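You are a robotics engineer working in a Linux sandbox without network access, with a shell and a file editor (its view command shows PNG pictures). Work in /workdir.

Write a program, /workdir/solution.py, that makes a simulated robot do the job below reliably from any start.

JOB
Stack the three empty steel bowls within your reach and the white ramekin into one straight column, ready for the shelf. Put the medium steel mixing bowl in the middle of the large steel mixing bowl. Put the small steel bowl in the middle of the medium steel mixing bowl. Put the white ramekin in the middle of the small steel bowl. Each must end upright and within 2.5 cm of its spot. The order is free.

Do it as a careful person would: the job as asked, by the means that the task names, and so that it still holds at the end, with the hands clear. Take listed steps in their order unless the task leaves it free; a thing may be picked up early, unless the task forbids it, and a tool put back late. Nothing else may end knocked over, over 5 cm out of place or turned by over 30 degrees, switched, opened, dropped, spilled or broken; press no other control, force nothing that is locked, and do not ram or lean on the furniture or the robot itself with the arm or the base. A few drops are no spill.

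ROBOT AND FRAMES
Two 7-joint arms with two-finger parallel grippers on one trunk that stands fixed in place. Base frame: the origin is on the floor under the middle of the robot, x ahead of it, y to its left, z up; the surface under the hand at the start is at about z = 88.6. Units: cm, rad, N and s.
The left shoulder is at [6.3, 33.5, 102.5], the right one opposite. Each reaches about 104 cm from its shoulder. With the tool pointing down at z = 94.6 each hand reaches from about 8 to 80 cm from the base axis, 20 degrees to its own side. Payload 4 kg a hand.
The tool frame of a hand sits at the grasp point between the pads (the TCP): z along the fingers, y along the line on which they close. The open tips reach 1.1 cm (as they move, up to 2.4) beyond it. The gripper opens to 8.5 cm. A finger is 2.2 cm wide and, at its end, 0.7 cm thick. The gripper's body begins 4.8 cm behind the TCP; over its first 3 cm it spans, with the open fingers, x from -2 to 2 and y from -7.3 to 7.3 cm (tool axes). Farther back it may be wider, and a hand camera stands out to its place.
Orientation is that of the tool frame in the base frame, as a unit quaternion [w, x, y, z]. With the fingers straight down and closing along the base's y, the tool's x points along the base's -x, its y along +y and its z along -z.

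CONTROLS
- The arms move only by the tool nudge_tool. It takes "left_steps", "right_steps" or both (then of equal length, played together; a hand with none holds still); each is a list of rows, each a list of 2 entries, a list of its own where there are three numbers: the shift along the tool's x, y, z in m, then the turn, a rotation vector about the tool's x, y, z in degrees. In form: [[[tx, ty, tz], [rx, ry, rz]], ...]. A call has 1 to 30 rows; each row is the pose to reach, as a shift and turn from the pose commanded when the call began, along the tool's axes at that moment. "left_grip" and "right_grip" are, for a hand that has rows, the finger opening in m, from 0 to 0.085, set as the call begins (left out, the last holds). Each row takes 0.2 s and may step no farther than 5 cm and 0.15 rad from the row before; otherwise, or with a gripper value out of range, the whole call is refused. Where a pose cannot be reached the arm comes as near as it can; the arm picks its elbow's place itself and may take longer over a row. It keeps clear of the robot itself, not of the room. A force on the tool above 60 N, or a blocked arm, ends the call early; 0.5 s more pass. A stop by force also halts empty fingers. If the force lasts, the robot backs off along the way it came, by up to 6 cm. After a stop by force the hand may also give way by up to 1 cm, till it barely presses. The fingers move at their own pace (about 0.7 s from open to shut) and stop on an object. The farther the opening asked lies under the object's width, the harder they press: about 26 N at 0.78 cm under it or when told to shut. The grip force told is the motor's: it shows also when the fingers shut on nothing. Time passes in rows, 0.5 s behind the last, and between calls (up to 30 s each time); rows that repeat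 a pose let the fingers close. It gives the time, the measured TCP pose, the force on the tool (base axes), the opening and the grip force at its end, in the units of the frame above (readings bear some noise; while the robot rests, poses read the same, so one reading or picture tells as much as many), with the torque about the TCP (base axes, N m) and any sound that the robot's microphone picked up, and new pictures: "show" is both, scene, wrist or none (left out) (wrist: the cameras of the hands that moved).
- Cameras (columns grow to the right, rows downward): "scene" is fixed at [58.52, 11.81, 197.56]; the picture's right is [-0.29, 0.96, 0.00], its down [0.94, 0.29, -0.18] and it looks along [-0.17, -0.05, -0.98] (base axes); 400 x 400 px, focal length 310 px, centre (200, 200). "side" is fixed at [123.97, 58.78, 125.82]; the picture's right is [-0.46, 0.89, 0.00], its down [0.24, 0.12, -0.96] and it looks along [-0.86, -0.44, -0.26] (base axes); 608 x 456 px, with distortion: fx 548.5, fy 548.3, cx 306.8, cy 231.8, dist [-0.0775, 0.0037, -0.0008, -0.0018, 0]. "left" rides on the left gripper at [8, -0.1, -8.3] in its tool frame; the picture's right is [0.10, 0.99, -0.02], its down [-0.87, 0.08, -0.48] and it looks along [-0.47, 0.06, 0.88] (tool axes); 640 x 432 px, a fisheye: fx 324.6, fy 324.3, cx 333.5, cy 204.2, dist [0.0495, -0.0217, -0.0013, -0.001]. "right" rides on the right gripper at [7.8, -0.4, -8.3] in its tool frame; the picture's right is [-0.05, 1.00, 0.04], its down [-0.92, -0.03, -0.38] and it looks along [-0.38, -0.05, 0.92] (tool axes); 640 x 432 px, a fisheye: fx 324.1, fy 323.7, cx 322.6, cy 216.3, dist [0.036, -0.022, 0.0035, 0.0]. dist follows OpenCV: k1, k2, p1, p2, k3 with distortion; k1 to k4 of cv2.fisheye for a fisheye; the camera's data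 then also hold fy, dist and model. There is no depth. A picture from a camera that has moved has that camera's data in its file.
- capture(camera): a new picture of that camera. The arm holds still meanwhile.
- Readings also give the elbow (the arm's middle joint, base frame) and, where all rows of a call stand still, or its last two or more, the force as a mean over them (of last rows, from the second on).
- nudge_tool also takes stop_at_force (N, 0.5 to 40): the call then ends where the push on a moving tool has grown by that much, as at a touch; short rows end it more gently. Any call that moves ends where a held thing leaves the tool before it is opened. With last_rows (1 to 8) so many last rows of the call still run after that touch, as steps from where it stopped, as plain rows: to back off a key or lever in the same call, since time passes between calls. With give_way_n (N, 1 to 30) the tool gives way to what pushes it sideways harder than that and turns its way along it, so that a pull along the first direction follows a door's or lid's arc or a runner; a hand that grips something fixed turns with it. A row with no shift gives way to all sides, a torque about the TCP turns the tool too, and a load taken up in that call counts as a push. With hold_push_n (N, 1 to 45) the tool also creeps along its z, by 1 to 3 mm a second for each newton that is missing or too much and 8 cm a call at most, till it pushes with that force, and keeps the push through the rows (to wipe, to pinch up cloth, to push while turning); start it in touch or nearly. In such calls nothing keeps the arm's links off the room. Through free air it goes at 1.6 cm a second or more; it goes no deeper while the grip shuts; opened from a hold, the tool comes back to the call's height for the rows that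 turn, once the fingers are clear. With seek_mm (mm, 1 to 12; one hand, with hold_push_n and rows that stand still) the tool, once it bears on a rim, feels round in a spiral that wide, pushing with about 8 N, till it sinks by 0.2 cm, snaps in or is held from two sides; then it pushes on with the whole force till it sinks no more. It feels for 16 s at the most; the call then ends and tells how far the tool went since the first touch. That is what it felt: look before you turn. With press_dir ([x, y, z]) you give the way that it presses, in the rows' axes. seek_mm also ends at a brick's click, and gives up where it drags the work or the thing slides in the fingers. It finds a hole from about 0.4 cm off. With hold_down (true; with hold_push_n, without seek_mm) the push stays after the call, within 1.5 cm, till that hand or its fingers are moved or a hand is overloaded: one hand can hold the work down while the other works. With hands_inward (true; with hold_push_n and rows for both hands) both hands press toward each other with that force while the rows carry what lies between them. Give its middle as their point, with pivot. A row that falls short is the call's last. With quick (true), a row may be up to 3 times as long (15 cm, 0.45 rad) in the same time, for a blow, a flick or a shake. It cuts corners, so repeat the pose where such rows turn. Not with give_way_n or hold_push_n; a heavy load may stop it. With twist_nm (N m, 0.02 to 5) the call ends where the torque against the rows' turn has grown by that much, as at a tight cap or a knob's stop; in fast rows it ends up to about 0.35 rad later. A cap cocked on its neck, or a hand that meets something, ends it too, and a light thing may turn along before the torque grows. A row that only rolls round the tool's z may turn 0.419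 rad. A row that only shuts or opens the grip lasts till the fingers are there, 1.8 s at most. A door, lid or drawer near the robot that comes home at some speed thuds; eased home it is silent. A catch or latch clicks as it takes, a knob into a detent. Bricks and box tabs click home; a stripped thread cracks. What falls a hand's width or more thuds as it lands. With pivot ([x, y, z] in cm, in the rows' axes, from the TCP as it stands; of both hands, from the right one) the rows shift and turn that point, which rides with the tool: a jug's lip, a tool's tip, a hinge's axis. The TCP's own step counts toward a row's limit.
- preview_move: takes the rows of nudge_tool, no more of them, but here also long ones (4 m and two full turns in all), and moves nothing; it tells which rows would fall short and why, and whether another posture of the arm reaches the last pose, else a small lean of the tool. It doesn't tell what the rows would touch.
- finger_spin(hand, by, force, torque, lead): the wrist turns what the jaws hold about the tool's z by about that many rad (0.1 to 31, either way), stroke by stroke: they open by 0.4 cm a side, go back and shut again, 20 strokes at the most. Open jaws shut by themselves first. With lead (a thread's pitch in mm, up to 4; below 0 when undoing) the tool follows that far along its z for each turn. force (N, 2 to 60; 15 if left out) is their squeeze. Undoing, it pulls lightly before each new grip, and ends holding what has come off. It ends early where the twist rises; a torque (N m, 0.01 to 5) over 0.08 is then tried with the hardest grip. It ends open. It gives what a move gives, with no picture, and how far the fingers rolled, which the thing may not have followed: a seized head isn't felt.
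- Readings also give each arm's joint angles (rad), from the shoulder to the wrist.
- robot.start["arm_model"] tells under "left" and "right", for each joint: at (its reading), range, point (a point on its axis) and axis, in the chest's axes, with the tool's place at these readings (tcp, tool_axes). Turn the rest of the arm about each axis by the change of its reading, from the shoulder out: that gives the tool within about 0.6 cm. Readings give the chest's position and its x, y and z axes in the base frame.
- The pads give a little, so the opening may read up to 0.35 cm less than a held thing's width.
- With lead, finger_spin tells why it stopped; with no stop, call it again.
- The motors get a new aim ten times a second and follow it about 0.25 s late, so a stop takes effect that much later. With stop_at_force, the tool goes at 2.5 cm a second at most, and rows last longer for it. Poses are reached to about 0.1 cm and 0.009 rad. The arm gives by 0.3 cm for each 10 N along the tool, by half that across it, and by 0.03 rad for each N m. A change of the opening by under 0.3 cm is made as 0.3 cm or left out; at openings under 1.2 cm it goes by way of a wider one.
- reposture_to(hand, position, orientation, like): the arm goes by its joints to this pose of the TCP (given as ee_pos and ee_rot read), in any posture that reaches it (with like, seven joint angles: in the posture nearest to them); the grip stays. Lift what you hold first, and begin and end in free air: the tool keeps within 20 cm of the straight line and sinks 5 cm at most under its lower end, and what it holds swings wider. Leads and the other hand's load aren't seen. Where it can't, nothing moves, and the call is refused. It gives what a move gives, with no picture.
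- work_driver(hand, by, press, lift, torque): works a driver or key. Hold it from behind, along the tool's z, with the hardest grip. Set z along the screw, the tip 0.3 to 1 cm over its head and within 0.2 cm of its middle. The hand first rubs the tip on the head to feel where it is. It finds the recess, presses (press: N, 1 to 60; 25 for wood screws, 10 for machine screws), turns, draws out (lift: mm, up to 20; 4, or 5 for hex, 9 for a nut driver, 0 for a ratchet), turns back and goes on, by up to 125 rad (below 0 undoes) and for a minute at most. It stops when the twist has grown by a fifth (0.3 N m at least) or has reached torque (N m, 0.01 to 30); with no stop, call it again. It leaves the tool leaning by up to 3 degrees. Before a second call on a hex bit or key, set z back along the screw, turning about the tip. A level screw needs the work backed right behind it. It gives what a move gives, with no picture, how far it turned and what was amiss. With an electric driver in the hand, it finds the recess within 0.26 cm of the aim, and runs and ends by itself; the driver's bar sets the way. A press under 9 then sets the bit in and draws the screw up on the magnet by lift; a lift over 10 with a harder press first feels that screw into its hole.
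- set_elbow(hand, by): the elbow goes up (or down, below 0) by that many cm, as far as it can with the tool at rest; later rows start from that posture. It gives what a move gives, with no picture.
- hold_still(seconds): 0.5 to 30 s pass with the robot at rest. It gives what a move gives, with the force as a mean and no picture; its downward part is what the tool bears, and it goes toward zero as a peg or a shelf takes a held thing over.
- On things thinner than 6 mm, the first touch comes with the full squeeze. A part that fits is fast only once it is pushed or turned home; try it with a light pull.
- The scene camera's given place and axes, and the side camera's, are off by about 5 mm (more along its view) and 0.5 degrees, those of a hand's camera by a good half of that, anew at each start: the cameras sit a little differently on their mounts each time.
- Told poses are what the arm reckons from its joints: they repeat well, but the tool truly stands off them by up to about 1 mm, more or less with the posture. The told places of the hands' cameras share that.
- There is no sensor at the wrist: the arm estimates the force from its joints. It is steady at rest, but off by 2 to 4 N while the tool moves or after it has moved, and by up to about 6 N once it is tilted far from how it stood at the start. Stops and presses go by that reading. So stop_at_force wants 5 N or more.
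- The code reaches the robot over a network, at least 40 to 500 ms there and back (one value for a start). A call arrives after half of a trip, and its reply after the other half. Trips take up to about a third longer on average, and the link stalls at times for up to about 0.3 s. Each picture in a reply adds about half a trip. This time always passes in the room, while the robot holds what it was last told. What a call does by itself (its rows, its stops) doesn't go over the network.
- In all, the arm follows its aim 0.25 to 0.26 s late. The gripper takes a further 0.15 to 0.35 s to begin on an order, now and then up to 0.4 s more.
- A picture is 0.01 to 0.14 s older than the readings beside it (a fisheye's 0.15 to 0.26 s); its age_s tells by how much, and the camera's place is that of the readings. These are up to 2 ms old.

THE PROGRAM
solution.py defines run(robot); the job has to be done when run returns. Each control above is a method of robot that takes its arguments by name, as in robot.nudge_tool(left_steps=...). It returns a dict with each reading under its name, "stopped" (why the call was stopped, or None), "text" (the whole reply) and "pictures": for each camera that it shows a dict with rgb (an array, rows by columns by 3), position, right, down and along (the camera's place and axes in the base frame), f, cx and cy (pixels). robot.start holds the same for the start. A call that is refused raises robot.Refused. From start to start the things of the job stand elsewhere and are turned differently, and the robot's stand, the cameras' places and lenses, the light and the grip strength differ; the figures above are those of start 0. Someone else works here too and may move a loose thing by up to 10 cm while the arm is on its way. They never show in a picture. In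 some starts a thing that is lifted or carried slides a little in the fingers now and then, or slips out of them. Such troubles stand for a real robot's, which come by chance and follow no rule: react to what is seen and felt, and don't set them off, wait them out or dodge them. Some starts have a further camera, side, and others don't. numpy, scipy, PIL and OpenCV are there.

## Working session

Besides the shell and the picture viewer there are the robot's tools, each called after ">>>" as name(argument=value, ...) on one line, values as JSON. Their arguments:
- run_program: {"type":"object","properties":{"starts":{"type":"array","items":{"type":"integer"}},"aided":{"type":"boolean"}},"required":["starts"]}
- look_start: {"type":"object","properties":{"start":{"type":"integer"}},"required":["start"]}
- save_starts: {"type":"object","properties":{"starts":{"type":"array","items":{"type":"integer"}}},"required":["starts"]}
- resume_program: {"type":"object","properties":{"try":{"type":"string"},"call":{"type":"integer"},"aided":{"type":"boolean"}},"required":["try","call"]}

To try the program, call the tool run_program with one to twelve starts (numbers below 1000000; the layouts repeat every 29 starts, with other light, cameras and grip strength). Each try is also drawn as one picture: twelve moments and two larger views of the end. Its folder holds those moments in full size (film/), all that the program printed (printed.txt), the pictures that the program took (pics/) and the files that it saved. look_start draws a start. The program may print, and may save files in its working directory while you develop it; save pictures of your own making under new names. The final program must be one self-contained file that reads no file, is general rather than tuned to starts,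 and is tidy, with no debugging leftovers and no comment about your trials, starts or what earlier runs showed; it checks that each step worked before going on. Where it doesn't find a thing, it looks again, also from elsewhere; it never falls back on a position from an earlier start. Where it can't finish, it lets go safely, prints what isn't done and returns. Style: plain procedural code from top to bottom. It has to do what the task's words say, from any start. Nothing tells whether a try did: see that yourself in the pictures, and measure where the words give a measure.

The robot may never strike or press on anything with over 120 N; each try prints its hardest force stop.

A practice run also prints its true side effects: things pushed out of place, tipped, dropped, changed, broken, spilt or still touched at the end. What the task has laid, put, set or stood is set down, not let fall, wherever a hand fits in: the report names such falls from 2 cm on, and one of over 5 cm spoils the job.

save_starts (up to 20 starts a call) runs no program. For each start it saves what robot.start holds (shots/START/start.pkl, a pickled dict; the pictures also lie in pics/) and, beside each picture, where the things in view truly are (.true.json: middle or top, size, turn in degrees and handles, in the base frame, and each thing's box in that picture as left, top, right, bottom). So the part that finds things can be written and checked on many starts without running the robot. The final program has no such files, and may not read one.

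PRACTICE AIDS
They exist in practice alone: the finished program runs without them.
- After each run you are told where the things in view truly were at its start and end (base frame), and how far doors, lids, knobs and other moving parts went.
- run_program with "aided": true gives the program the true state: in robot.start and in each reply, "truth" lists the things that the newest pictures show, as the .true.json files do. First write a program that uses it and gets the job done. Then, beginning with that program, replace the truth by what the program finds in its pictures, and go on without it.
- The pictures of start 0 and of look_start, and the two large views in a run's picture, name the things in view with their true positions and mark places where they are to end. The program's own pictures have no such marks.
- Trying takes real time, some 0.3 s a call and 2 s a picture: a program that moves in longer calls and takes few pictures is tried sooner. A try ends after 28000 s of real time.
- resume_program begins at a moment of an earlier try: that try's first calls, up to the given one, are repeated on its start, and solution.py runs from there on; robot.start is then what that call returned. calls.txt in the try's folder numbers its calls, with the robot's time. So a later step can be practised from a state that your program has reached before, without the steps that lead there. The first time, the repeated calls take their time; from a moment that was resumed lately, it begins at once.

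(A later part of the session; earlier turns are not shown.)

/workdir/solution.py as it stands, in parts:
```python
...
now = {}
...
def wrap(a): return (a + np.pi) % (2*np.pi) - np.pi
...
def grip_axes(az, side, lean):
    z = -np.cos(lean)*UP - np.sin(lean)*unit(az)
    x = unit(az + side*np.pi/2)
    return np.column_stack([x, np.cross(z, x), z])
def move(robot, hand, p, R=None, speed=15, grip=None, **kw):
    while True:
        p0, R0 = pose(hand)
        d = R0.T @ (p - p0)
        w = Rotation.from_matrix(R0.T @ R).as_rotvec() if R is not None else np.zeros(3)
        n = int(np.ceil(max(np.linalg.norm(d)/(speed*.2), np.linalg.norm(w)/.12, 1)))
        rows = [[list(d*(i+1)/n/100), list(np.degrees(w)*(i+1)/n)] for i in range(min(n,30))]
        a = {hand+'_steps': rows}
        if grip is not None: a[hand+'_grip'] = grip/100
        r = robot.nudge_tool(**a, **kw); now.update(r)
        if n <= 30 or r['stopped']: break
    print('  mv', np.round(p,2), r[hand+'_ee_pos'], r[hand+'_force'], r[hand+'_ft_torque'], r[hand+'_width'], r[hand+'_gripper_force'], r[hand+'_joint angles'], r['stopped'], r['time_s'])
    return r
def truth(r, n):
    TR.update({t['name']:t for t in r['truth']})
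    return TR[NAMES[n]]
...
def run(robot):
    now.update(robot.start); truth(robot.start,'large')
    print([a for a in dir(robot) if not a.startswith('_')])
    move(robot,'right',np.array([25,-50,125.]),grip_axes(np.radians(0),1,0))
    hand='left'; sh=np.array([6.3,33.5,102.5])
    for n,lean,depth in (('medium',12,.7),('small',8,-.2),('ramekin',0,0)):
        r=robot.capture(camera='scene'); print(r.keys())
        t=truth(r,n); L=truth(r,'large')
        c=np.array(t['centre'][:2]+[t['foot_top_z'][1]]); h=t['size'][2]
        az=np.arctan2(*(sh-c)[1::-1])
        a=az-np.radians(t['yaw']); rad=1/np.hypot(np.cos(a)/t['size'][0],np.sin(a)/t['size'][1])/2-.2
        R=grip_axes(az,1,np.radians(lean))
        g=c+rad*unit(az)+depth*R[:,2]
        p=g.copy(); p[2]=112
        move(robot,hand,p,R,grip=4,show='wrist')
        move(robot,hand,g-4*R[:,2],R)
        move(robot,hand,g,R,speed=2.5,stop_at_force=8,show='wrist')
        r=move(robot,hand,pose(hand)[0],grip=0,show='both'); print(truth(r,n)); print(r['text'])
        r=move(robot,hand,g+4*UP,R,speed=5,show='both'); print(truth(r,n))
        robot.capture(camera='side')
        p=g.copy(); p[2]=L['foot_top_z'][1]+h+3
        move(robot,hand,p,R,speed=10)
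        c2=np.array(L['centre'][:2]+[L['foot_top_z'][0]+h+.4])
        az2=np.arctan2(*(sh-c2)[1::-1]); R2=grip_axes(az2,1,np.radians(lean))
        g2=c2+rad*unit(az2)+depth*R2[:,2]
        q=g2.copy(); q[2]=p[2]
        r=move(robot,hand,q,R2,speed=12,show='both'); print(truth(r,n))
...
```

```bash
cd /workdir; cut -c1-330 runs/003_start0/printed.txt | head -60; head -8 runs/003_start0/calls.txt | cut -c1-300; ls runs/003_start0 runs/003_start0/film
```

```text
['Refused', 'start']
  mv [ 25. -50. 125.] [24.95, -50.02, 124.94] [-1.0, 0.7, -1.5] [-0.23, -0.2, -0.07] 8.51 0.0 [0.159, -0.155, 0.705, 1.306, 0.105, 1.95, 2.147] None 4.0
dict_keys(['stopped', 'text', 'taken', 'truth', 'pictures'])
  mv [ 56.85  25.39 112.  ] [52.05, 33.04, 112.43] [-1.7, 0.2, -0.5] [0.04, -0.4, 0.07] 4.03 0.1 [0.716, 0.897, 2.035, 1.335, -1.073, 2.049, -3.065] None 6.4
  mv [ 56.02  25.52 100.73] [52.08, 33.0, 112.06] [-0.7, 0.5, -0.4] [-0.01, -0.13, -0.02] 4.03 0.0 [0.719, 0.904, 2.035, 1.347, -1.075, 2.044, -3.07] None 7.2
  mv [56.85 25.39 96.82] [52.3, 32.09, 108.52] [-1.3, -1.0, -0.7] [0.12, -0.19, -0.02] 4.03 0.0 [0.744, 1.018, 2.124, 1.492, -1.168, 2.04, -3.068] None 14.5
  mv [ 52.3   32.09 108.52] [52.3, 32.1, 108.52] [-1.3, -1.0, -0.7] [0.11, -0.2, -0.04] 0.0 19.4 [0.744, 1.018, 2.124, 1.492, -1.168, 2.04, -3.068] None 16.0
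{'name': 'steel mixing bowl', 'centre': [68.6, 23.5, 93.0], 'size': [25.8, 24.5, 8.9], 'yaw': -99.0, 'tilt': 0, 'foot_top_z': [88.6, 97.5], 'handles': [[66.5, 10.8, 96.4]]}
time_s: 16.0
left_ee_pos: [52.3, 32.1, 108.52]
left_ee_rot: [0.062, -0.436, 0.896, -0.061]
left_force: [-1.3, -1.0, -0.7]
left_mean force: [-1.27, -0.94, -0.7]
left_ft_torque: [0.11, -0.2, -0.04]
left_width: 0.0
left_gripper_force: 19.4
left_joint angles: [0.744, 1.018, 2.124, 1.492, -1.168, 2.04, -3.068]
left_elbow: [33.63, 9.7, 124.2]
right_ee_pos: [24.95, -49.97, 124.96]
right_ee_rot: [0.003, 0.707, 0.707, 0.001]
right_force: [-0.1, 0.3, -0.4]
right_mean force: [-0.12, 0.29, -0.34]
right_ft_torque: [-0.07, -0.08, -0.02]
right_width: 8.51
right_gripper_force: 0.0
right_joint angles: [0.161, -0.159, 0.7, 1.307, 0.108, 1.95, 2.143]
right_elbow: [-0.0, -34.69, 144.11]
left joints allow a turn about the tool's z of: [6.283, 0.0]
chest position: [0.02, 0.0, 102.48]
chest axes: [[1.0, 0.0, 0.0], [0.0, 1.0, 0.0], [0.0, 0.0, 1.0]]
  mv [ 56.85  25.39 100.82] [52.27, 32.11, 108.4] [-1.4, -1.1, -0.4] [0.11, -0.14, 0.19] 0.0 18.7 [0.738, 1.028, 2.135, 1.496, -1.176, 2.051, -3.061] None 16.9
{'name': 'steel mixing bowl', 'centre': [68.6, 23.5, 93.0], 'size': [25.8, 24.5, 8.9], 'yaw': -99.0, 'tilt': 0, 'foot_top_z': [88.6, 97.5], 'handles': [[66.5, 10.8, 96.4]]}
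  mv [ 56.85  25.39 112.1 ] [52.18, 32.07, 108.39] [-1.9, -1.1, -0.5] [0.24, -0.29, 0.31] 0.0 18.2 [0.742, 1.026, 2.136, 1.499, -1.175, 2.051, -3.06] None 17.9
  mv [ 39.61  -7.65 112.1 ] [51.77, 31.06, 108.42] [0.3, 0.2, 0.9] [0.11, -0.09, -0.01] 0.0 18.9 [0.773, 1.028, 2.149, 1.518, -1.169, 2.049, -3.061] None 18.7
{'name': 'steel mixing bowl', 'centre': [68.6, 23.5, 93.0], 'size': [25.8, 24.5, 8.9], 'yaw': -99.0, 'tilt': 0, 'foot_top_z': [88.6, 97.5], 'handles': [[66.5, 10.8, 96.4]]}
  mv [ 39.61  -7.65 101.22] [51.01, 28.89, 107.87] [0.0, -0.6, 1.1] [0.18, -0.11, -0.07] 0.0 19.1 [0.831, 1.038, 2.162, 1.559, -1.166, 2.046, -3.063] None 20.0
  mv [39.61 -7.65 96.22] [36.73, 0.82, 96.01] [-0.1, -0.8, 1.7] [0.23, -0.04, -0.09] 0.0 18.4 [1.52, 1.307, 2.18, 1.932, -1.372, 2.046, -3.065] None 171.9
{'name': 'steel mixing bowl', 'centre': [68.6, 23.5, 93.0], 'size': [25.8, 24.5, 8.9], 'yaw': -99.0, 'tilt': 0, 'foot_top_z': [88.6, 97.5], 'handles': [[66.5, 10.8, 96.4]]}
time_s: 171.9
left_ee_pos: [36.73, 0.82, 96.01]
left_ee_rot: [0.03, -0.195, 0.971, -0.135]
left_force: [-0.1, -0.8, 1.7]
left_ft_torque: [0.23, -0.04, -0.09]
left_width: 0.0
left_gripper_force: 18.4
left_joint angles: [1.52, 1.307, 2.18, 1.932, -1.372, 2.046, -3.065]
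left_elbow: [9.6, -7.59, 112.91]
left hand out of reach, approached as far as the arm can: row 2 (row 2: joint 6, 7 at its end (1 is at the shoulder); short by 0.6 cm and 0.017 rad)
right_ee_pos: [24.95, -49.97, 124.96]
right_ee_rot: [0.003, 0.707, 0.707, 0.001]
right_force: [-0.6, -0.2, 0.4]
right_ft_torque: [-0.02, -0.11, -0.02]
right_width: 8.51
right_gripper_force: 0.1
right_joint angles: [0.161, -0.159, 0.7, 1.307, 0.108, 1.95, 2.143]
right_elbow: [-0.0, -34.69, 144.11]
left joints allow a turn about the tool's z of: [6.283, 0.0]
chest position: [0.02, 0.0, 102.48]
chest axes: [[1.0, 0.0, 0.0], [0.0, 1.0, 0.0], [0.0, 0.0, 1.0]]
  mv [36.73  0.82 96.01] [36.72, 0.83, 96.02] [-0.4, -0.1, 1.9] [0.24, -0.06, -0.04] 1.99 0.0 [1.52, 1.307, 2.18, 1.934, -1.372, 2.046, -3.063] None 173.3
1 4.0 s nudge_tool
2 4.1 s capture
3 6.4 s nudge_tool
4 7.2 s nudge_tool
5 8.2 s nudge_tool
6 9.3 s nudge_tool
7 10.3 s nudge_tool
8 11.4 s nudge_tool
runs/003_start0:
calls.txt
film
film.png
pics
printed.txt
solution.py

runs/003_start0/film:
00_0s.png
01_230s.png
02_266s.png
03_283s.png
04_294s.png
05_301s.png
06_307s.png
07_314s.png
08_319s.png
09_324s.png
10_327s.png
11_331s.png
```

View /workdir/runs/003_start0/film.png

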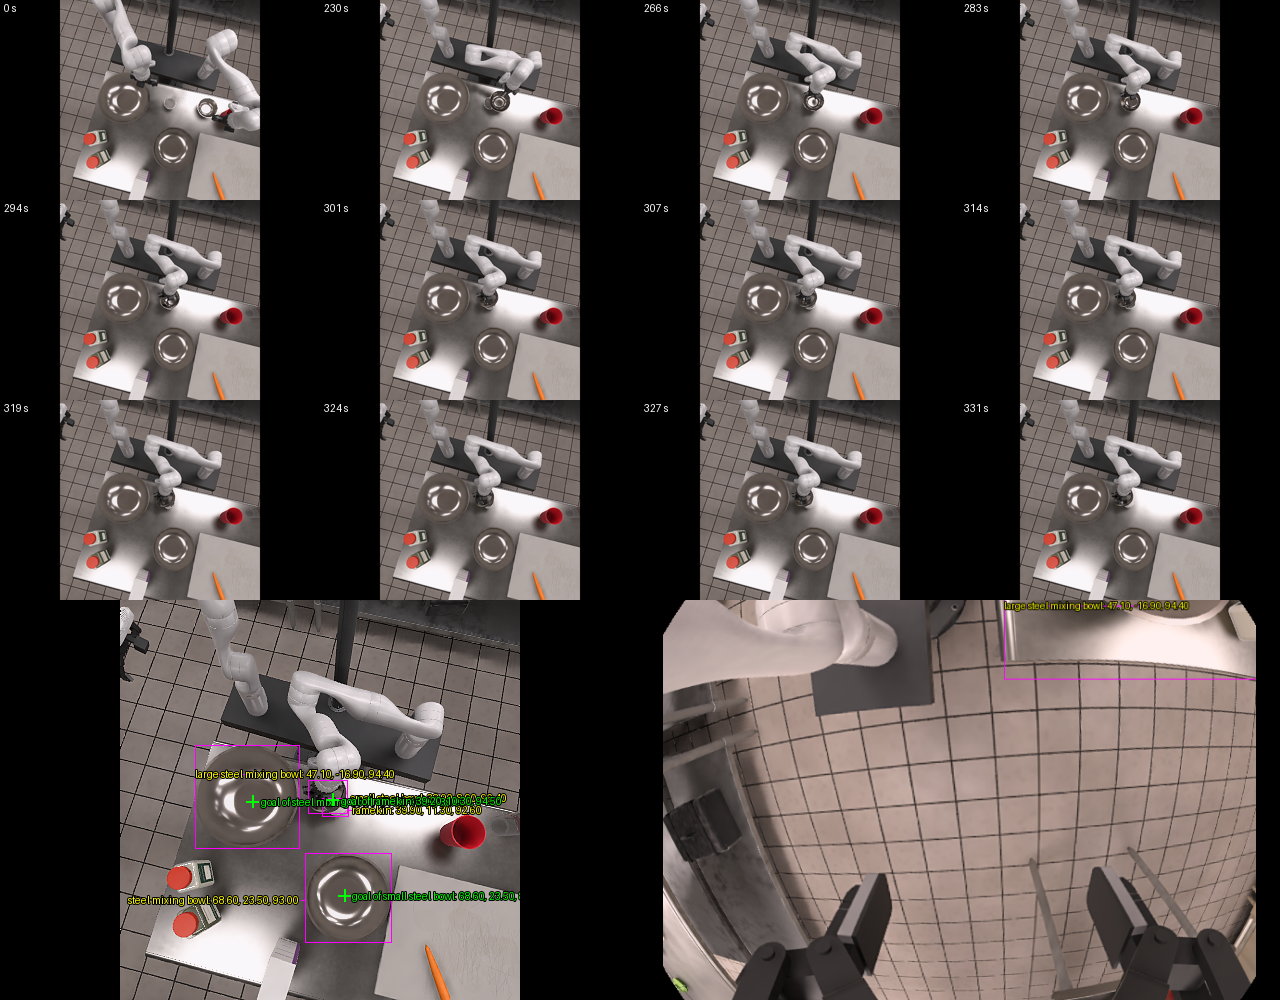

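```bash
cd /workdir; python3 - <<'E'
s=open('solution.py').read()
s=s.replace("def truth(",'''def like(hand,p,R):
    s=1 if hand=='right' else -1
    d=p-30.95*R[:,2]-np.array([6,-33*s,102.5]); a=np.arctan2(d[1],d[0]); D=min(np.linalg.norm(d),73.4)
    q4=np.arccos((D*D-42.07**2-31.43**2)/(2*42.07*31.43))
    q2=np.arctan2(np.hypot(d[0],d[1]),d[2])-np.arctan2(31.43*np.sin(q4),42.07+31.43*np.cos(q4))
    return [float(x) for x in (s*a,q2,0,q4,0,np.pi-q2-q4,s*wrap(np.arctan2(R[1,0],R[0,0])-a))]
def repo(robot,hand,p,R):
    r=robot.reposture_to(hand=hand,position=list(p),orientation=list(Rotation.from_matrix(R).as_quat(scalar_first=True)),like=like(hand,p,R)); now.update(r)
    print('repo',np.round(like(hand,p,R),2),r[hand+'_joint angles'],r['time_s'],r['stopped'])
def truth(''')
s=s.replace("    move(robot,'right',np.array([25,-50,125.]),grip_axes(np.radians(0),1,0))\n","    repo(robot,'right',np.array([25,-55,122.]),grip_axes(np.radians(0),1,0))\n    repo(robot,'left',np.array([42,30,120.]),grip_axes(np.radians(180),1,0))\n")
s=s.replace("if n <= 30 or r['stopped']: break","if 'out of reach' in r['text']: print(r['text']); raise SystemExit\n        if n <= 30 or r['stopped']: break")
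s=s.replace("; print(r['text'])\n","\n")
open('solution.py','w').write(s)
E
```

```text
(no output)
```

>>> run_program(starts=[0], aided=true)

```text
start 0: the program ran to its end; ended at 92 s after 51 calls; force stops 0; side effects: none; picture: runs/004_start0/film.png
truly, at the start (base frame, cm): steel mixing bowl middle [68.6, 23.5, 93.0], turned -99.0 degrees; line bowl top [47.1, -16.9, 89.0], turned -166.0 degrees; small steel bowl middle [36.5, 38.6, 91.4], turned 73.0 degrees; bowl m top [68.6, 23.5, 89.0], turned -99.0 degrees; ramekin middle [40.7, 13.1, 90.7], turned -27.0 degrees; bowl s top [36.5, 38.6, 89.0], turned 73.0 degrees; red tumbler middle [38.5, 53.6, 95.4], turned 166.0 degrees; large steel mixing bowl middle [47.1, -16.9, 94.4], turned -166.0 degrees; white vinegar bottle middle [30.7, 69.4, 101.1], turned -142.0 degrees
truly, at the end (base frame, cm): steel mixing bowl middle [47.2, -16.4, 93.5], turned -144.0 degrees; line bowl top [47.2, -16.9, 89.0], turned -166.0 degrees; small steel bowl middle [46.9, -16.1, 92.3], turned 15.0 degrees; bowl m top [47.2, -16.3, 89.5], turned -144.0 degrees; ramekin middle [46.8, -16.0, 92.9], turned -40.0 degrees; bowl s top [46.9, -16.1, 89.9], turned 15.0 degrees; large steel mixing bowl middle [47.2, -16.9, 94.4], turned -166.0 degrees; garlic powder jar middle [76.6, -25.5, 98.5], turned -149.0 degrees; oregano jar middle [88.0, -19.1, 98.5], turned -135.0 degrees
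, 1.442, 1.44] None 85.3
  mv [ 44.62 -13.72  92.2 ] [44.55, -13.76, 95.36] [0.8, -1.2, 0.9] [0.3, 0.17, 0.19] 0.92 25.9 [0.728, 0.808, -0.36, 0.981, 0.262, 1.384, 1.433] stopped in row 9 (left hand): the force on the tool changed by as much as was asked; the commanded pose now lies on the row's line, as far along as the tool got 87.6
{'name': 'ramekin', 'centre': [47.0, -16.3, 92.9], 'size': [8.6, 8.1, 4.2], 'yaw': -39.0, 'tilt': 4, 'foot_top_z': [90.5, 95.4]}
  mv [ 44.55 -13.76  95.36] [44.64, -13.69, 95.37] [2.5, -1.7, 0.9] [0.48, 0.33, 0.04] 1.96 0.1 [0.726, 0.819, -0.36, 0.96, 0.258, 1.405, 1.44] None 89.0
{'name': 'ramekin', 'centre': [46.8, -16.0, 92.9], 'size': [8.6, 8.1, 4.2], 'yaw': -40.0, 'tilt': 3, 'foot_top_z': [90.5, 95.3]}
  mv [ 44.64 -13.69  99.37] [44.61, -13.7, 99.3] [-0.5, 0.7, 0.2] [-0.05, -0.03, -0.12] 1.96 0.1 [0.738, 0.796, -0.361, 0.873, 0.258, 1.506, 1.449] None 90.9
  mv [ 44.62 -13.72 107.4 ] [44.61, -13.66, 107.5] [-1.3, -1.5, 1.9] [0.25, -0.32, -0.08] 1.96 0.1 [0.778, 0.81, -0.356, 0.572, 0.258, 1.784, 1.487] None 92.1
{'name': 'ramekin', 'centre': [46.8, -16.0, 92.9], 'size': [8.6, 8.1, 4.2], 'yaw': -40.0, 'tilt': 3, 'foot_top_z': [90.5, 95.3]}
{'stopped': None, 'text': 'every row is in reach', 'every row is in reach': '', 'truth': [{'name': 'steel mixing bowl', 'centre': [47.2, -16.4, 93.5], 'size': [25.8, 24.5, 8.9], 'yaw': -144.0, 'tilt': 1, 'foot_top_z': [88.9, 98.2], 'handles': [[36.8, -24.0, 96.8]]}, {'name': 'line bowl', 'top': [47.2, -16.9, 89.0], 'size': [12.7, 12.7], 'yaw': -166.0}, {'name': 'small steel bowl', 'centre': [46.9, -16.1, 92.3], 'size': [13.4, 13.4, 5.5], 'yaw': 15.0, 'tilt': 1, 'foot_top_z': [89.4, 95.2], 'handles': [[53.3, -14.4, 94.0]]}, {'name': 'bowl m', 'top': [47.2, -16.3, 89.5], 'size': [9.6, 9.6], 'yaw': -144.0},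 {'name': 'ramekin', 'centre': [46.8, -16.0, 92.9], 'size': [8.6, 8.1, 4.2], 'yaw': -40.0, 'tilt': 3, 'foot_top_z': [90.5, 95.3]}, {'name': 'bowl s', 'top': [46.9, -16.1, 89.9], 'size': [5.3, 5.3], 'yaw': 15.0}, {'name': 'large steel mixing bowl', 'centre': [47.2, -16.9, 94.4], 'size': [32.5, 32.5, 11.6], 'yaw': -166.0, 'tilt': 0, 'foot_top_z': [88.6, 100.2], 'handles': [[31.5, -20.8, 99.1]]}, {'name': 'garlic powder jar', 'centre': [76.6, -25.5, 98.5], 'size': [8.8, 7.0, 19.7], 'yaw': -149.0, 'tilt': 0, 'foot_top_z': [88.6, 108.3]}, {'name': 'oregano jar', 'centre': [88.0, -19.1, 98.5], 'size': [8.8, 7.0, 19.7], 'yaw': -135.0, 'tilt': 0, 'foot_top_z': [88.6, 108.3]}], 'pictures': {}}
```

```bash
cd /workdir; cut -c1-200 runs/004_start0/printed.txt | sed "s/'size.*'yaw/'yaw/; s/, 'handles.*//" | head -60; ls runs/004_start0/pics | grep png | tr '\n' ' '
cat > sheet.py <<'E'
import sys,glob,numpy as np,cv2
from PIL import Image
def sheet(files,out,cols=4,w=480,h=330):
    ims=[]
    for f in files:
        a=np.array(Image.open(f).convert('RGB')) if isinstance(f,str) else f
        k=min(w/a.shape[1],h/a.shape[0]); a=cv2.resize(a,None,fx=k,fy=k,interpolation=cv2.INTER_AREA if k<1 else cv2.INTER_CUBIC)[:h,:w]
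        b=np.zeros((h,w,3),np.uint8); b[:a.shape[0],:a.shape[1]]=a
        if isinstance(f,str): cv2.putText(b,f.split('/')[-1],(3,14),0,.5,(0,255,255),1)
        ims.append(b)
    while len(ims)%cols: ims.append(ims[0]*0)
    Image.fromarray(np.vstack([np.hstack(ims[i:i+cols]) for i in range(0,len(ims),cols)])).save(out)
if __name__=='__main__': sheet(sys.argv[2:],sys.argv[1])
E
python3 sheet.py pics/a.png runs/004_start0/pics/*_left.png; python3 -c "
from sheet import *
sheet(sorted(glob.glob('runs/004_start0/pics/*_side.png'))[-9:],'pics/b.png',3,608,456)"
```

```text
['Refused', 'start']
repo [-0.86 -0.03  0.    1.33  0.    1.84  2.43] [-0.888, -0.03, -0.019, 1.332, -0.005, 1.84, 2.443] 4.8 None
repo [0.08 0.13 0.   1.23 0.   1.79 1.49] [0.079, 0.133, 0.003, 1.223, -0.003, 1.789, 1.492] 17.1 None
dict_keys(['stopped', 'text', 'taken', 'truth', 'pictures'])
  mv [ 56.85  25.39 112.  ] [56.87, 25.27, 112.14] [1.0, -1.4, 1.5] [0.27, -0.03, 0.0] 4.03 0.1 [0.115, 0.333, -0.049, 1.234, 0.017, 1.37, 1.571] None 19.0
  mv [ 56.02  25.52 100.73] [56.08, 25.54, 100.67] [-1.4, -2.3, 1.4] [0.32, -0.1, 0.03] 4.03 0.1 [0.099, 0.356, -0.061, 1.574, 0.026, 0.997, 1.566] None 20.6
  mv [56.85 25.39 96.82] [56.82, 25.45, 96.81] [-0.8, 0.0, 1.5] [-0.04, -0.2, 0.15] 4.03 0.1 [0.099, 0.414, -0.063, 1.618, 0.031, 0.904, 1.56] None 22.8
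  mv [56.82 25.45 96.81] [56.94, 25.42, 97.11] [-0.3, -3.0, 4.6] [0.35, -0.7, 0.08] 1.65 24.8 [0.098, 0.398, -0.065, 1.637, 0.03, 0.873, 1.56] None 24.2
{'name': 'steel mixing bowl', 'centre': [69.1, 23.4, 93.2], 'yaw': -99.0, 'tilt': 1, 'foot_top_z': [88.5, 97.9]
  mv [ 56.85  25.39 100.82] [56.76, 25.35, 100.53] [-2.0, -2.3, -1.4] [0.36, 0.06, -0.1] 1.37 25.9 [0.098, 0.396, -0.068, 1.511, 0.03, 1.056, 1.559] None 25.7
{'name': 'steel mixing bowl', 'centre': [68.3, 23.4, 94.7], 'yaw': -99.0, 'tilt': 9, 'foot_top_z': [88.3, 101.1]
  mv [ 56.85  25.39 112.1 ] [56.81, 25.39, 112.08] [-0.6, -1.3, -1.8] [0.36, 0.13, 0.0] 1.37 26.0 [0.091, 0.325, -0.079, 1.25, 0.024, 1.353, 1.564] None 27.8
  mv [ 39.61  -7.65 112.1 ] [39.6, -7.65, 111.97] [-1.1, 0.0, -0.7] [0.43, -0.03, 0.02] 1.4 25.3 [0.665, 0.387, -0.351, 1.185, 0.159, 1.386, 1.47] None 31.6
{'name': 'steel mixing bowl', 'centre': [47.5, -16.6, 105.8], 'yaw': -143.0, 'tilt': 8, 'foot_top_z': [99.7, 112.0]
  mv [ 39.61  -7.65 101.22] [39.63, -7.6, 101.26] [-1.2, -0.3, -4.0] [0.42, -0.07, 0.21] 1.4 25.9 [0.641, 0.429, -0.353, 1.47, 0.176, 1.065, 1.442] None 33.8
  mv [39.61 -7.65 96.22] [39.55, -7.66, 100.35] [1.3, 0.7, 0.1] [0.34, 0.17, -0.12] 1.4 25.4 [0.642, 0.435, -0.351, 1.494, 0.183, 1.033, 1.433] stopped in row 5 (left hand): the force on the tool chan
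{'name': 'steel mixing bowl', 'centre': [47.4, -16.7, 94.3], 'yaw': -143.0, 'tilt': 8, 'foot_top_z': [88.1, 100.4]
  mv [ 39.55  -7.66 100.35] [39.62, -7.59, 100.35] [0.8, -0.4, 1.3] [0.3, 0.07, 0.0] 2.04 0.1 [0.641, 0.435, -0.351, 1.492, 0.182, 1.035, 1.436] None 36.9
{'name': 'steel mixing bowl', 'centre': [47.4, -16.6, 94.1], 'yaw': -143.0, 'tilt': 7, 'foot_top_z': [88.2, 100.0]
  mv [ 39.1   -6.94 104.26] [39.07, -6.99, 104.21] [-0.6, -1.3, 0.5] [0.36, -0.18, 0.12] 2.04 0.1 [0.627, 0.389, -0.367, 1.435, 0.162, 1.136, 1.461] None 38.7
  mv [ 39.61  -7.65 112.1 ] [39.68, -7.62, 112.13] [-0.9, -0.8, 1.3] [0.16, -0.12, -0.01] 2.04 0.1 [0.642, 0.387, -0.375, 1.182, 0.157, 1.386, 1.47] None 39.9
{'name': 'steel mixing bowl', 'centre': [47.1, -16.3, 93.5], 'yaw': -144.0, 'tilt': 1, 'foot_top_z': [88.8, 98.2]
dict_keys(['stopped', 'text', 'taken', 'truth', 'pictures'])
  mv [ 30.06  37.51 112.  ] [29.97, 37.54, 112.04] [-0.6, -2.4, -1.4] [0.42, -0.45, -0.06] 4.03 0.0 [0.084, -0.284, 0.185, 1.859, 0.063, 1.424, 1.501] None 44.0
  mv [29.51 37.42 98.36] [29.52, 37.39, 98.31] [-0.6, -0.7, 0.0] [0.34, -0.11, 0.02] 4.0 0.0 [0.08, -0.204, 0.216, 2.262, 0.063, 0.942, 1.503] None 45.9
  mv [30.06 37.51 94.4 ] [30.13, 37.53, 94.44] [-0.2, -2.6, 0.2] [0.53, -0.09, 0.11] 4.03 0.1 [0.079, -0.12, 0.243, 2.346, 0.045, 0.775, 1.532] None 48.0
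  mv [30.13 37.53 94.44] [30.15, 37.53, 94.53] [1.3, -2.0, 2.3] [0.52, -0.26, 0.07] 0.48 22.9 [0.079, -0.127, 0.237, 2.349, 0.051, 0.77, 1.527] None 49.5
{'name': 'small steel bowl', 'centre': [36.0, 38.9, 91.4], 'yaw': 77.0, 'tilt': 1, 'foot_top_z': [88.6, 94.3]
  mv [30.06 37.51 98.4 ] [30.01, 37.53, 98.28] [-2.5, -2.1, -0.7] [0.43, -0.37, 0.01] 0.36 21.7 [0.082, -0.182, 0.232, 2.244, 0.052, 0.948, 1.529] None 51.0
{'name': 'small steel bowl', 'centre': [35.6, 38.8, 94.4], 'yaw': 77.0, 'tilt': 8, 'foot_top_z': [90.4, 98.4]
  mv [ 30.06  37.51 108.7 ] [30.08, 37.49, 108.79] [0.6, -2.0, -0.1] [0.44, 0.11, 0.13] 0.36 21.3 [0.093, -0.279, 0.201, 1.958, 0.063, 1.318, 1.499] None 53.0
  mv [ 43.09 -11.83 108.7 ] [43.25, -11.75, 108.6] [0.4, -2.6, -1.0] [0.6, 0.1, 0.08] 0.36 22.3 [0.702, 0.588, -0.367, 0.965, 0.218, 1.473, 1.454] None 58.2
{'name': 'small steel bowl', 'centre': [47.2, -16.2, 104.5], 'yaw': 16.0, 'tilt': 6, 'foot_top_z': [100.8, 108.2]
  mv [ 43.09 -11.83  98.7 ] [43.13, -11.75, 98.76] [0.2, -1.8, 1.0] [0.46, 0.0, 0.1] 0.36 21.7 [0.679, 0.625, -0.365, 1.223, 0.239, 1.196, 1.421] None 60.4
  mv [ 43.09 -11.83  93.7 ] [43.1, -11.83, 96.22] [-1.7, 0.5, 3.9] [0.13, -0.29, 0.09] 0.36 21.9 [0.681, 0.639, -0.361, 1.285, 0.253, 1.115, 1.403] stopped in row 11 (left hand): the force on the tool
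{'name': 'small steel bowl', 'centre': [47.1, -16.3, 92.4], 'yaw': 16.0, 'tilt': 3, 'foot_top_z': [89.2, 95.6]
  mv [ 43.1  -11.83  96.22] [43.14, -11.84, 96.17] [-0.6, 1.1, 2.3] [-0.07, -0.13, 0.08] 1.99 0.0 [0.679, 0.646, -0.363, 1.271, 0.25, 1.129, 1.408] None 64.7
{'name': 'small steel bowl', 'centre': [46.9, -16.3, 92.3], 'yaw': 15.0, 'tilt': 1, 'foot_top_z': [89.4, 95.2]
  mv [ 42.79 -11.41 100.13] [42.73, -11.47, 100.17] [-0.7, -1.7, 1.3] [0.35, -0.21, 0.0] 1.99 0.0 [0.675, 0.606, -0.375, 1.211, 0.236, 1.227, 1.421] None 66.6
  mv [ 43.09 -11.83 108.7 ] [43.02, -11.75, 108.68] [-0.1, -0.8, 1.8] [0.32, 0.0, 0.22] 1.99 0.0 [0.693, 0.586, -0.386, 0.969, 0.223, 1.477, 1.45] None 67.8
{'name': 'small steel bowl', 'centre': [46.9, -16.3, 92.3], 'yaw': 15.0, 'tilt': 1, 'foot_top_z': [89.4, 95.2]
dict_keys(['stopped', 'text', 'taken', 'truth', 'pictures'])
  mv [ 37.17  15.19 112.  ] [37.28, 15.28, 111.97] [1.1, -2.6, 0.7] [0.56, 0.04, 0.02] 4.0 0.0 [0.258, 0.117, -0.291, 1.503, 0.033, 1.522, 1.56] None 70.8
  mv [37.17 15.19 96.8 ] [37.23, 15.16, 96.78] [0.0, -1.3, 0.8] [0.28, -0.12, 0.1] 4.0 0.2 [0.272, 0.229, -0.298, 1.88, 0.079, 1.044, 1.501] None 72.6
  mv [37.17 15.19 92.8 ] [37.18, 15.21, 92.82] [0.3, 0.6, 2.0] [0.03, -0.1, 0.03] 4.0 0.1 [0.279, 0.286, -0.295, 1.957, 0.105, 0.915, 1.485] None 74.8
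  mv [37.18 15.21 92.82] [37.31, 15.13, 93.05] [-0.7, 0.2, 5.1] [-0.11, -0.44, -0.03] 1.04 25.4 [0.278, 0.274, -0.297, 1.963, 0.103, 0.904, 1.487] None 76.3
{'name': 'ramekin', 'centre': [40.5, 13.4, 90.9], 'yaw': -26.0, 'tilt': 2, 'foot_top_z': [88.6, 93.1]}
  mv [37.17 15.19 96.8 ] [37.07, 15.25, 96.6] [1.2, -0.1, -1.0] [0.05, 0.0, -0.13] 1.01 25.5 [0.262, 0.239, -0.304, 1.874, 0.075, 1.056, 1.508] None 77.8
{'name': 'ramekin', 'centre': [40.2, 13.6, 94.2], 'yaw': -26.0, 'tilt': 5, 'foot_top_z': [91.7, 96.7]}
  mv [ 37.17  15.19 107.4 ] [37.11, 15.12, 107.42] [-0.4, -0.6, -0.8] [0.26, 0.02, 0.07] 1.01 25.7 [0.255, 0.138, -0.312, 1.627, 0.051, 1.391, 1.529] None 79.8
  mv [ 44.62 -13.72 107.4 ] [44.6, -13.73, 107.61] [-1.1, -2.1, -0.6] [0.23, -0.11, -0.08] 0.95 25.5 [0.784, 0.798, -0.349, 0.593, 0.26, 1.766, 1.484] None 83.0
{'name': 'ramekin', 'centre': [47.0, -16.4, 105.2], 'yaw': -43.0, 'tilt': 4, 'foot_top_z': [102.8, 107.6]}
  mv [ 44.62 -13.72  97.2 ] [44.54, -13.78, 97.05] [0.4, 0.3, 0.9] [0.21, -0.1, -0.04] 0.92 25.2 [0.733, 0.805, -0.36, 0.93, 0.257, 1.442, 1.44] None 85.3
  mv [ 44.62 -13.72  92.2 ] [44.55, -13.76, 95.36] [0.8, -1.2, 0.9] [0.3, 0.17, 0.19] 0.92 25.9 [0.728, 0.808, -0.36, 0.981, 0.262, 1.384, 1.433] stopped in row 9 (left hand): the force on the tool ch
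{'name': 'ramekin', 'centre': [47.0, -16.3, 92.9], 'yaw': -39.0, 'tilt': 4, 'foot_top_z': [90.5, 95.4]}
  mv [ 44.55 -13.76  95.36] [44.64, -13.69, 95.37] [2.5, -1.7, 0.9] [0.48, 0.33, 0.04] 1.96 0.1 [0.726, 0.819, -0.36, 0.96, 0.258, 1.405, 1.44] None 89.0
{'name': 'ramekin', 'centre': [46.8, -16.0, 92.9], 'yaw': -40.0, 'tilt': 3, 'foot_top_z': [90.5, 95.3]}
  mv [ 44.64 -13.69  99.37] [44.61, -13.7, 99.3] [-0.5, 0.7, 0.2] [-0.05, -0.03, -0.12] 1.96 0.1 [0.738, 0.796, -0.361, 0.873, 0.258, 1.506, 1.449] None 90.9
  mv [ 44.62 -13.72 107.4 ] [44.61, -13.66, 107.5] [-1.3, -1.5, 1.9] [0.25, -0.32, -0.08] 1.96 0.1 [0.778, 0.81, -0.356, 0.572, 0.258, 1.784, 1.487] None 92.1
{'name': 'ramekin', 'centre': [46.8, -16.0, 92.9], 'yaw': -40.0, 'tilt': 3, 'foot_top_z': [90.5, 95.3]}
000_left.png 000_right.png 000_scene.png 000_side.png 004_scene.png 005_left.png 007_left.png 009_left.png 009_scene.png 010_left.png 010_scene.png 011_side.png 013_left.png 013_scene.png 014_side.png 016_left.png 016_scene.png 017_side.png 018_left.png 018_scene.png 020_left.png 020_scene.png 021_scene.png 022_left.png 025_left.png 026_left.png 026_scene.png 027_left.png 027_scene.png 028_side.png 030_left.png 030_scene.png 031_side.png 033_left.png 033_scene.png 034_side.png 035_left.png 035_scene.png 037_left.png 037_scene.png 038_scene.png 039_left.png 041_left.png 043_left.png 043_scene.png 044_left.png 044_scene.png 045_side.png 047_left.png 047_scene.png 048_side.png 050_left.png 050_scene.png 051_side.png 052_left.png 052_scene.png 054_left.png 054_scene.png 
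```

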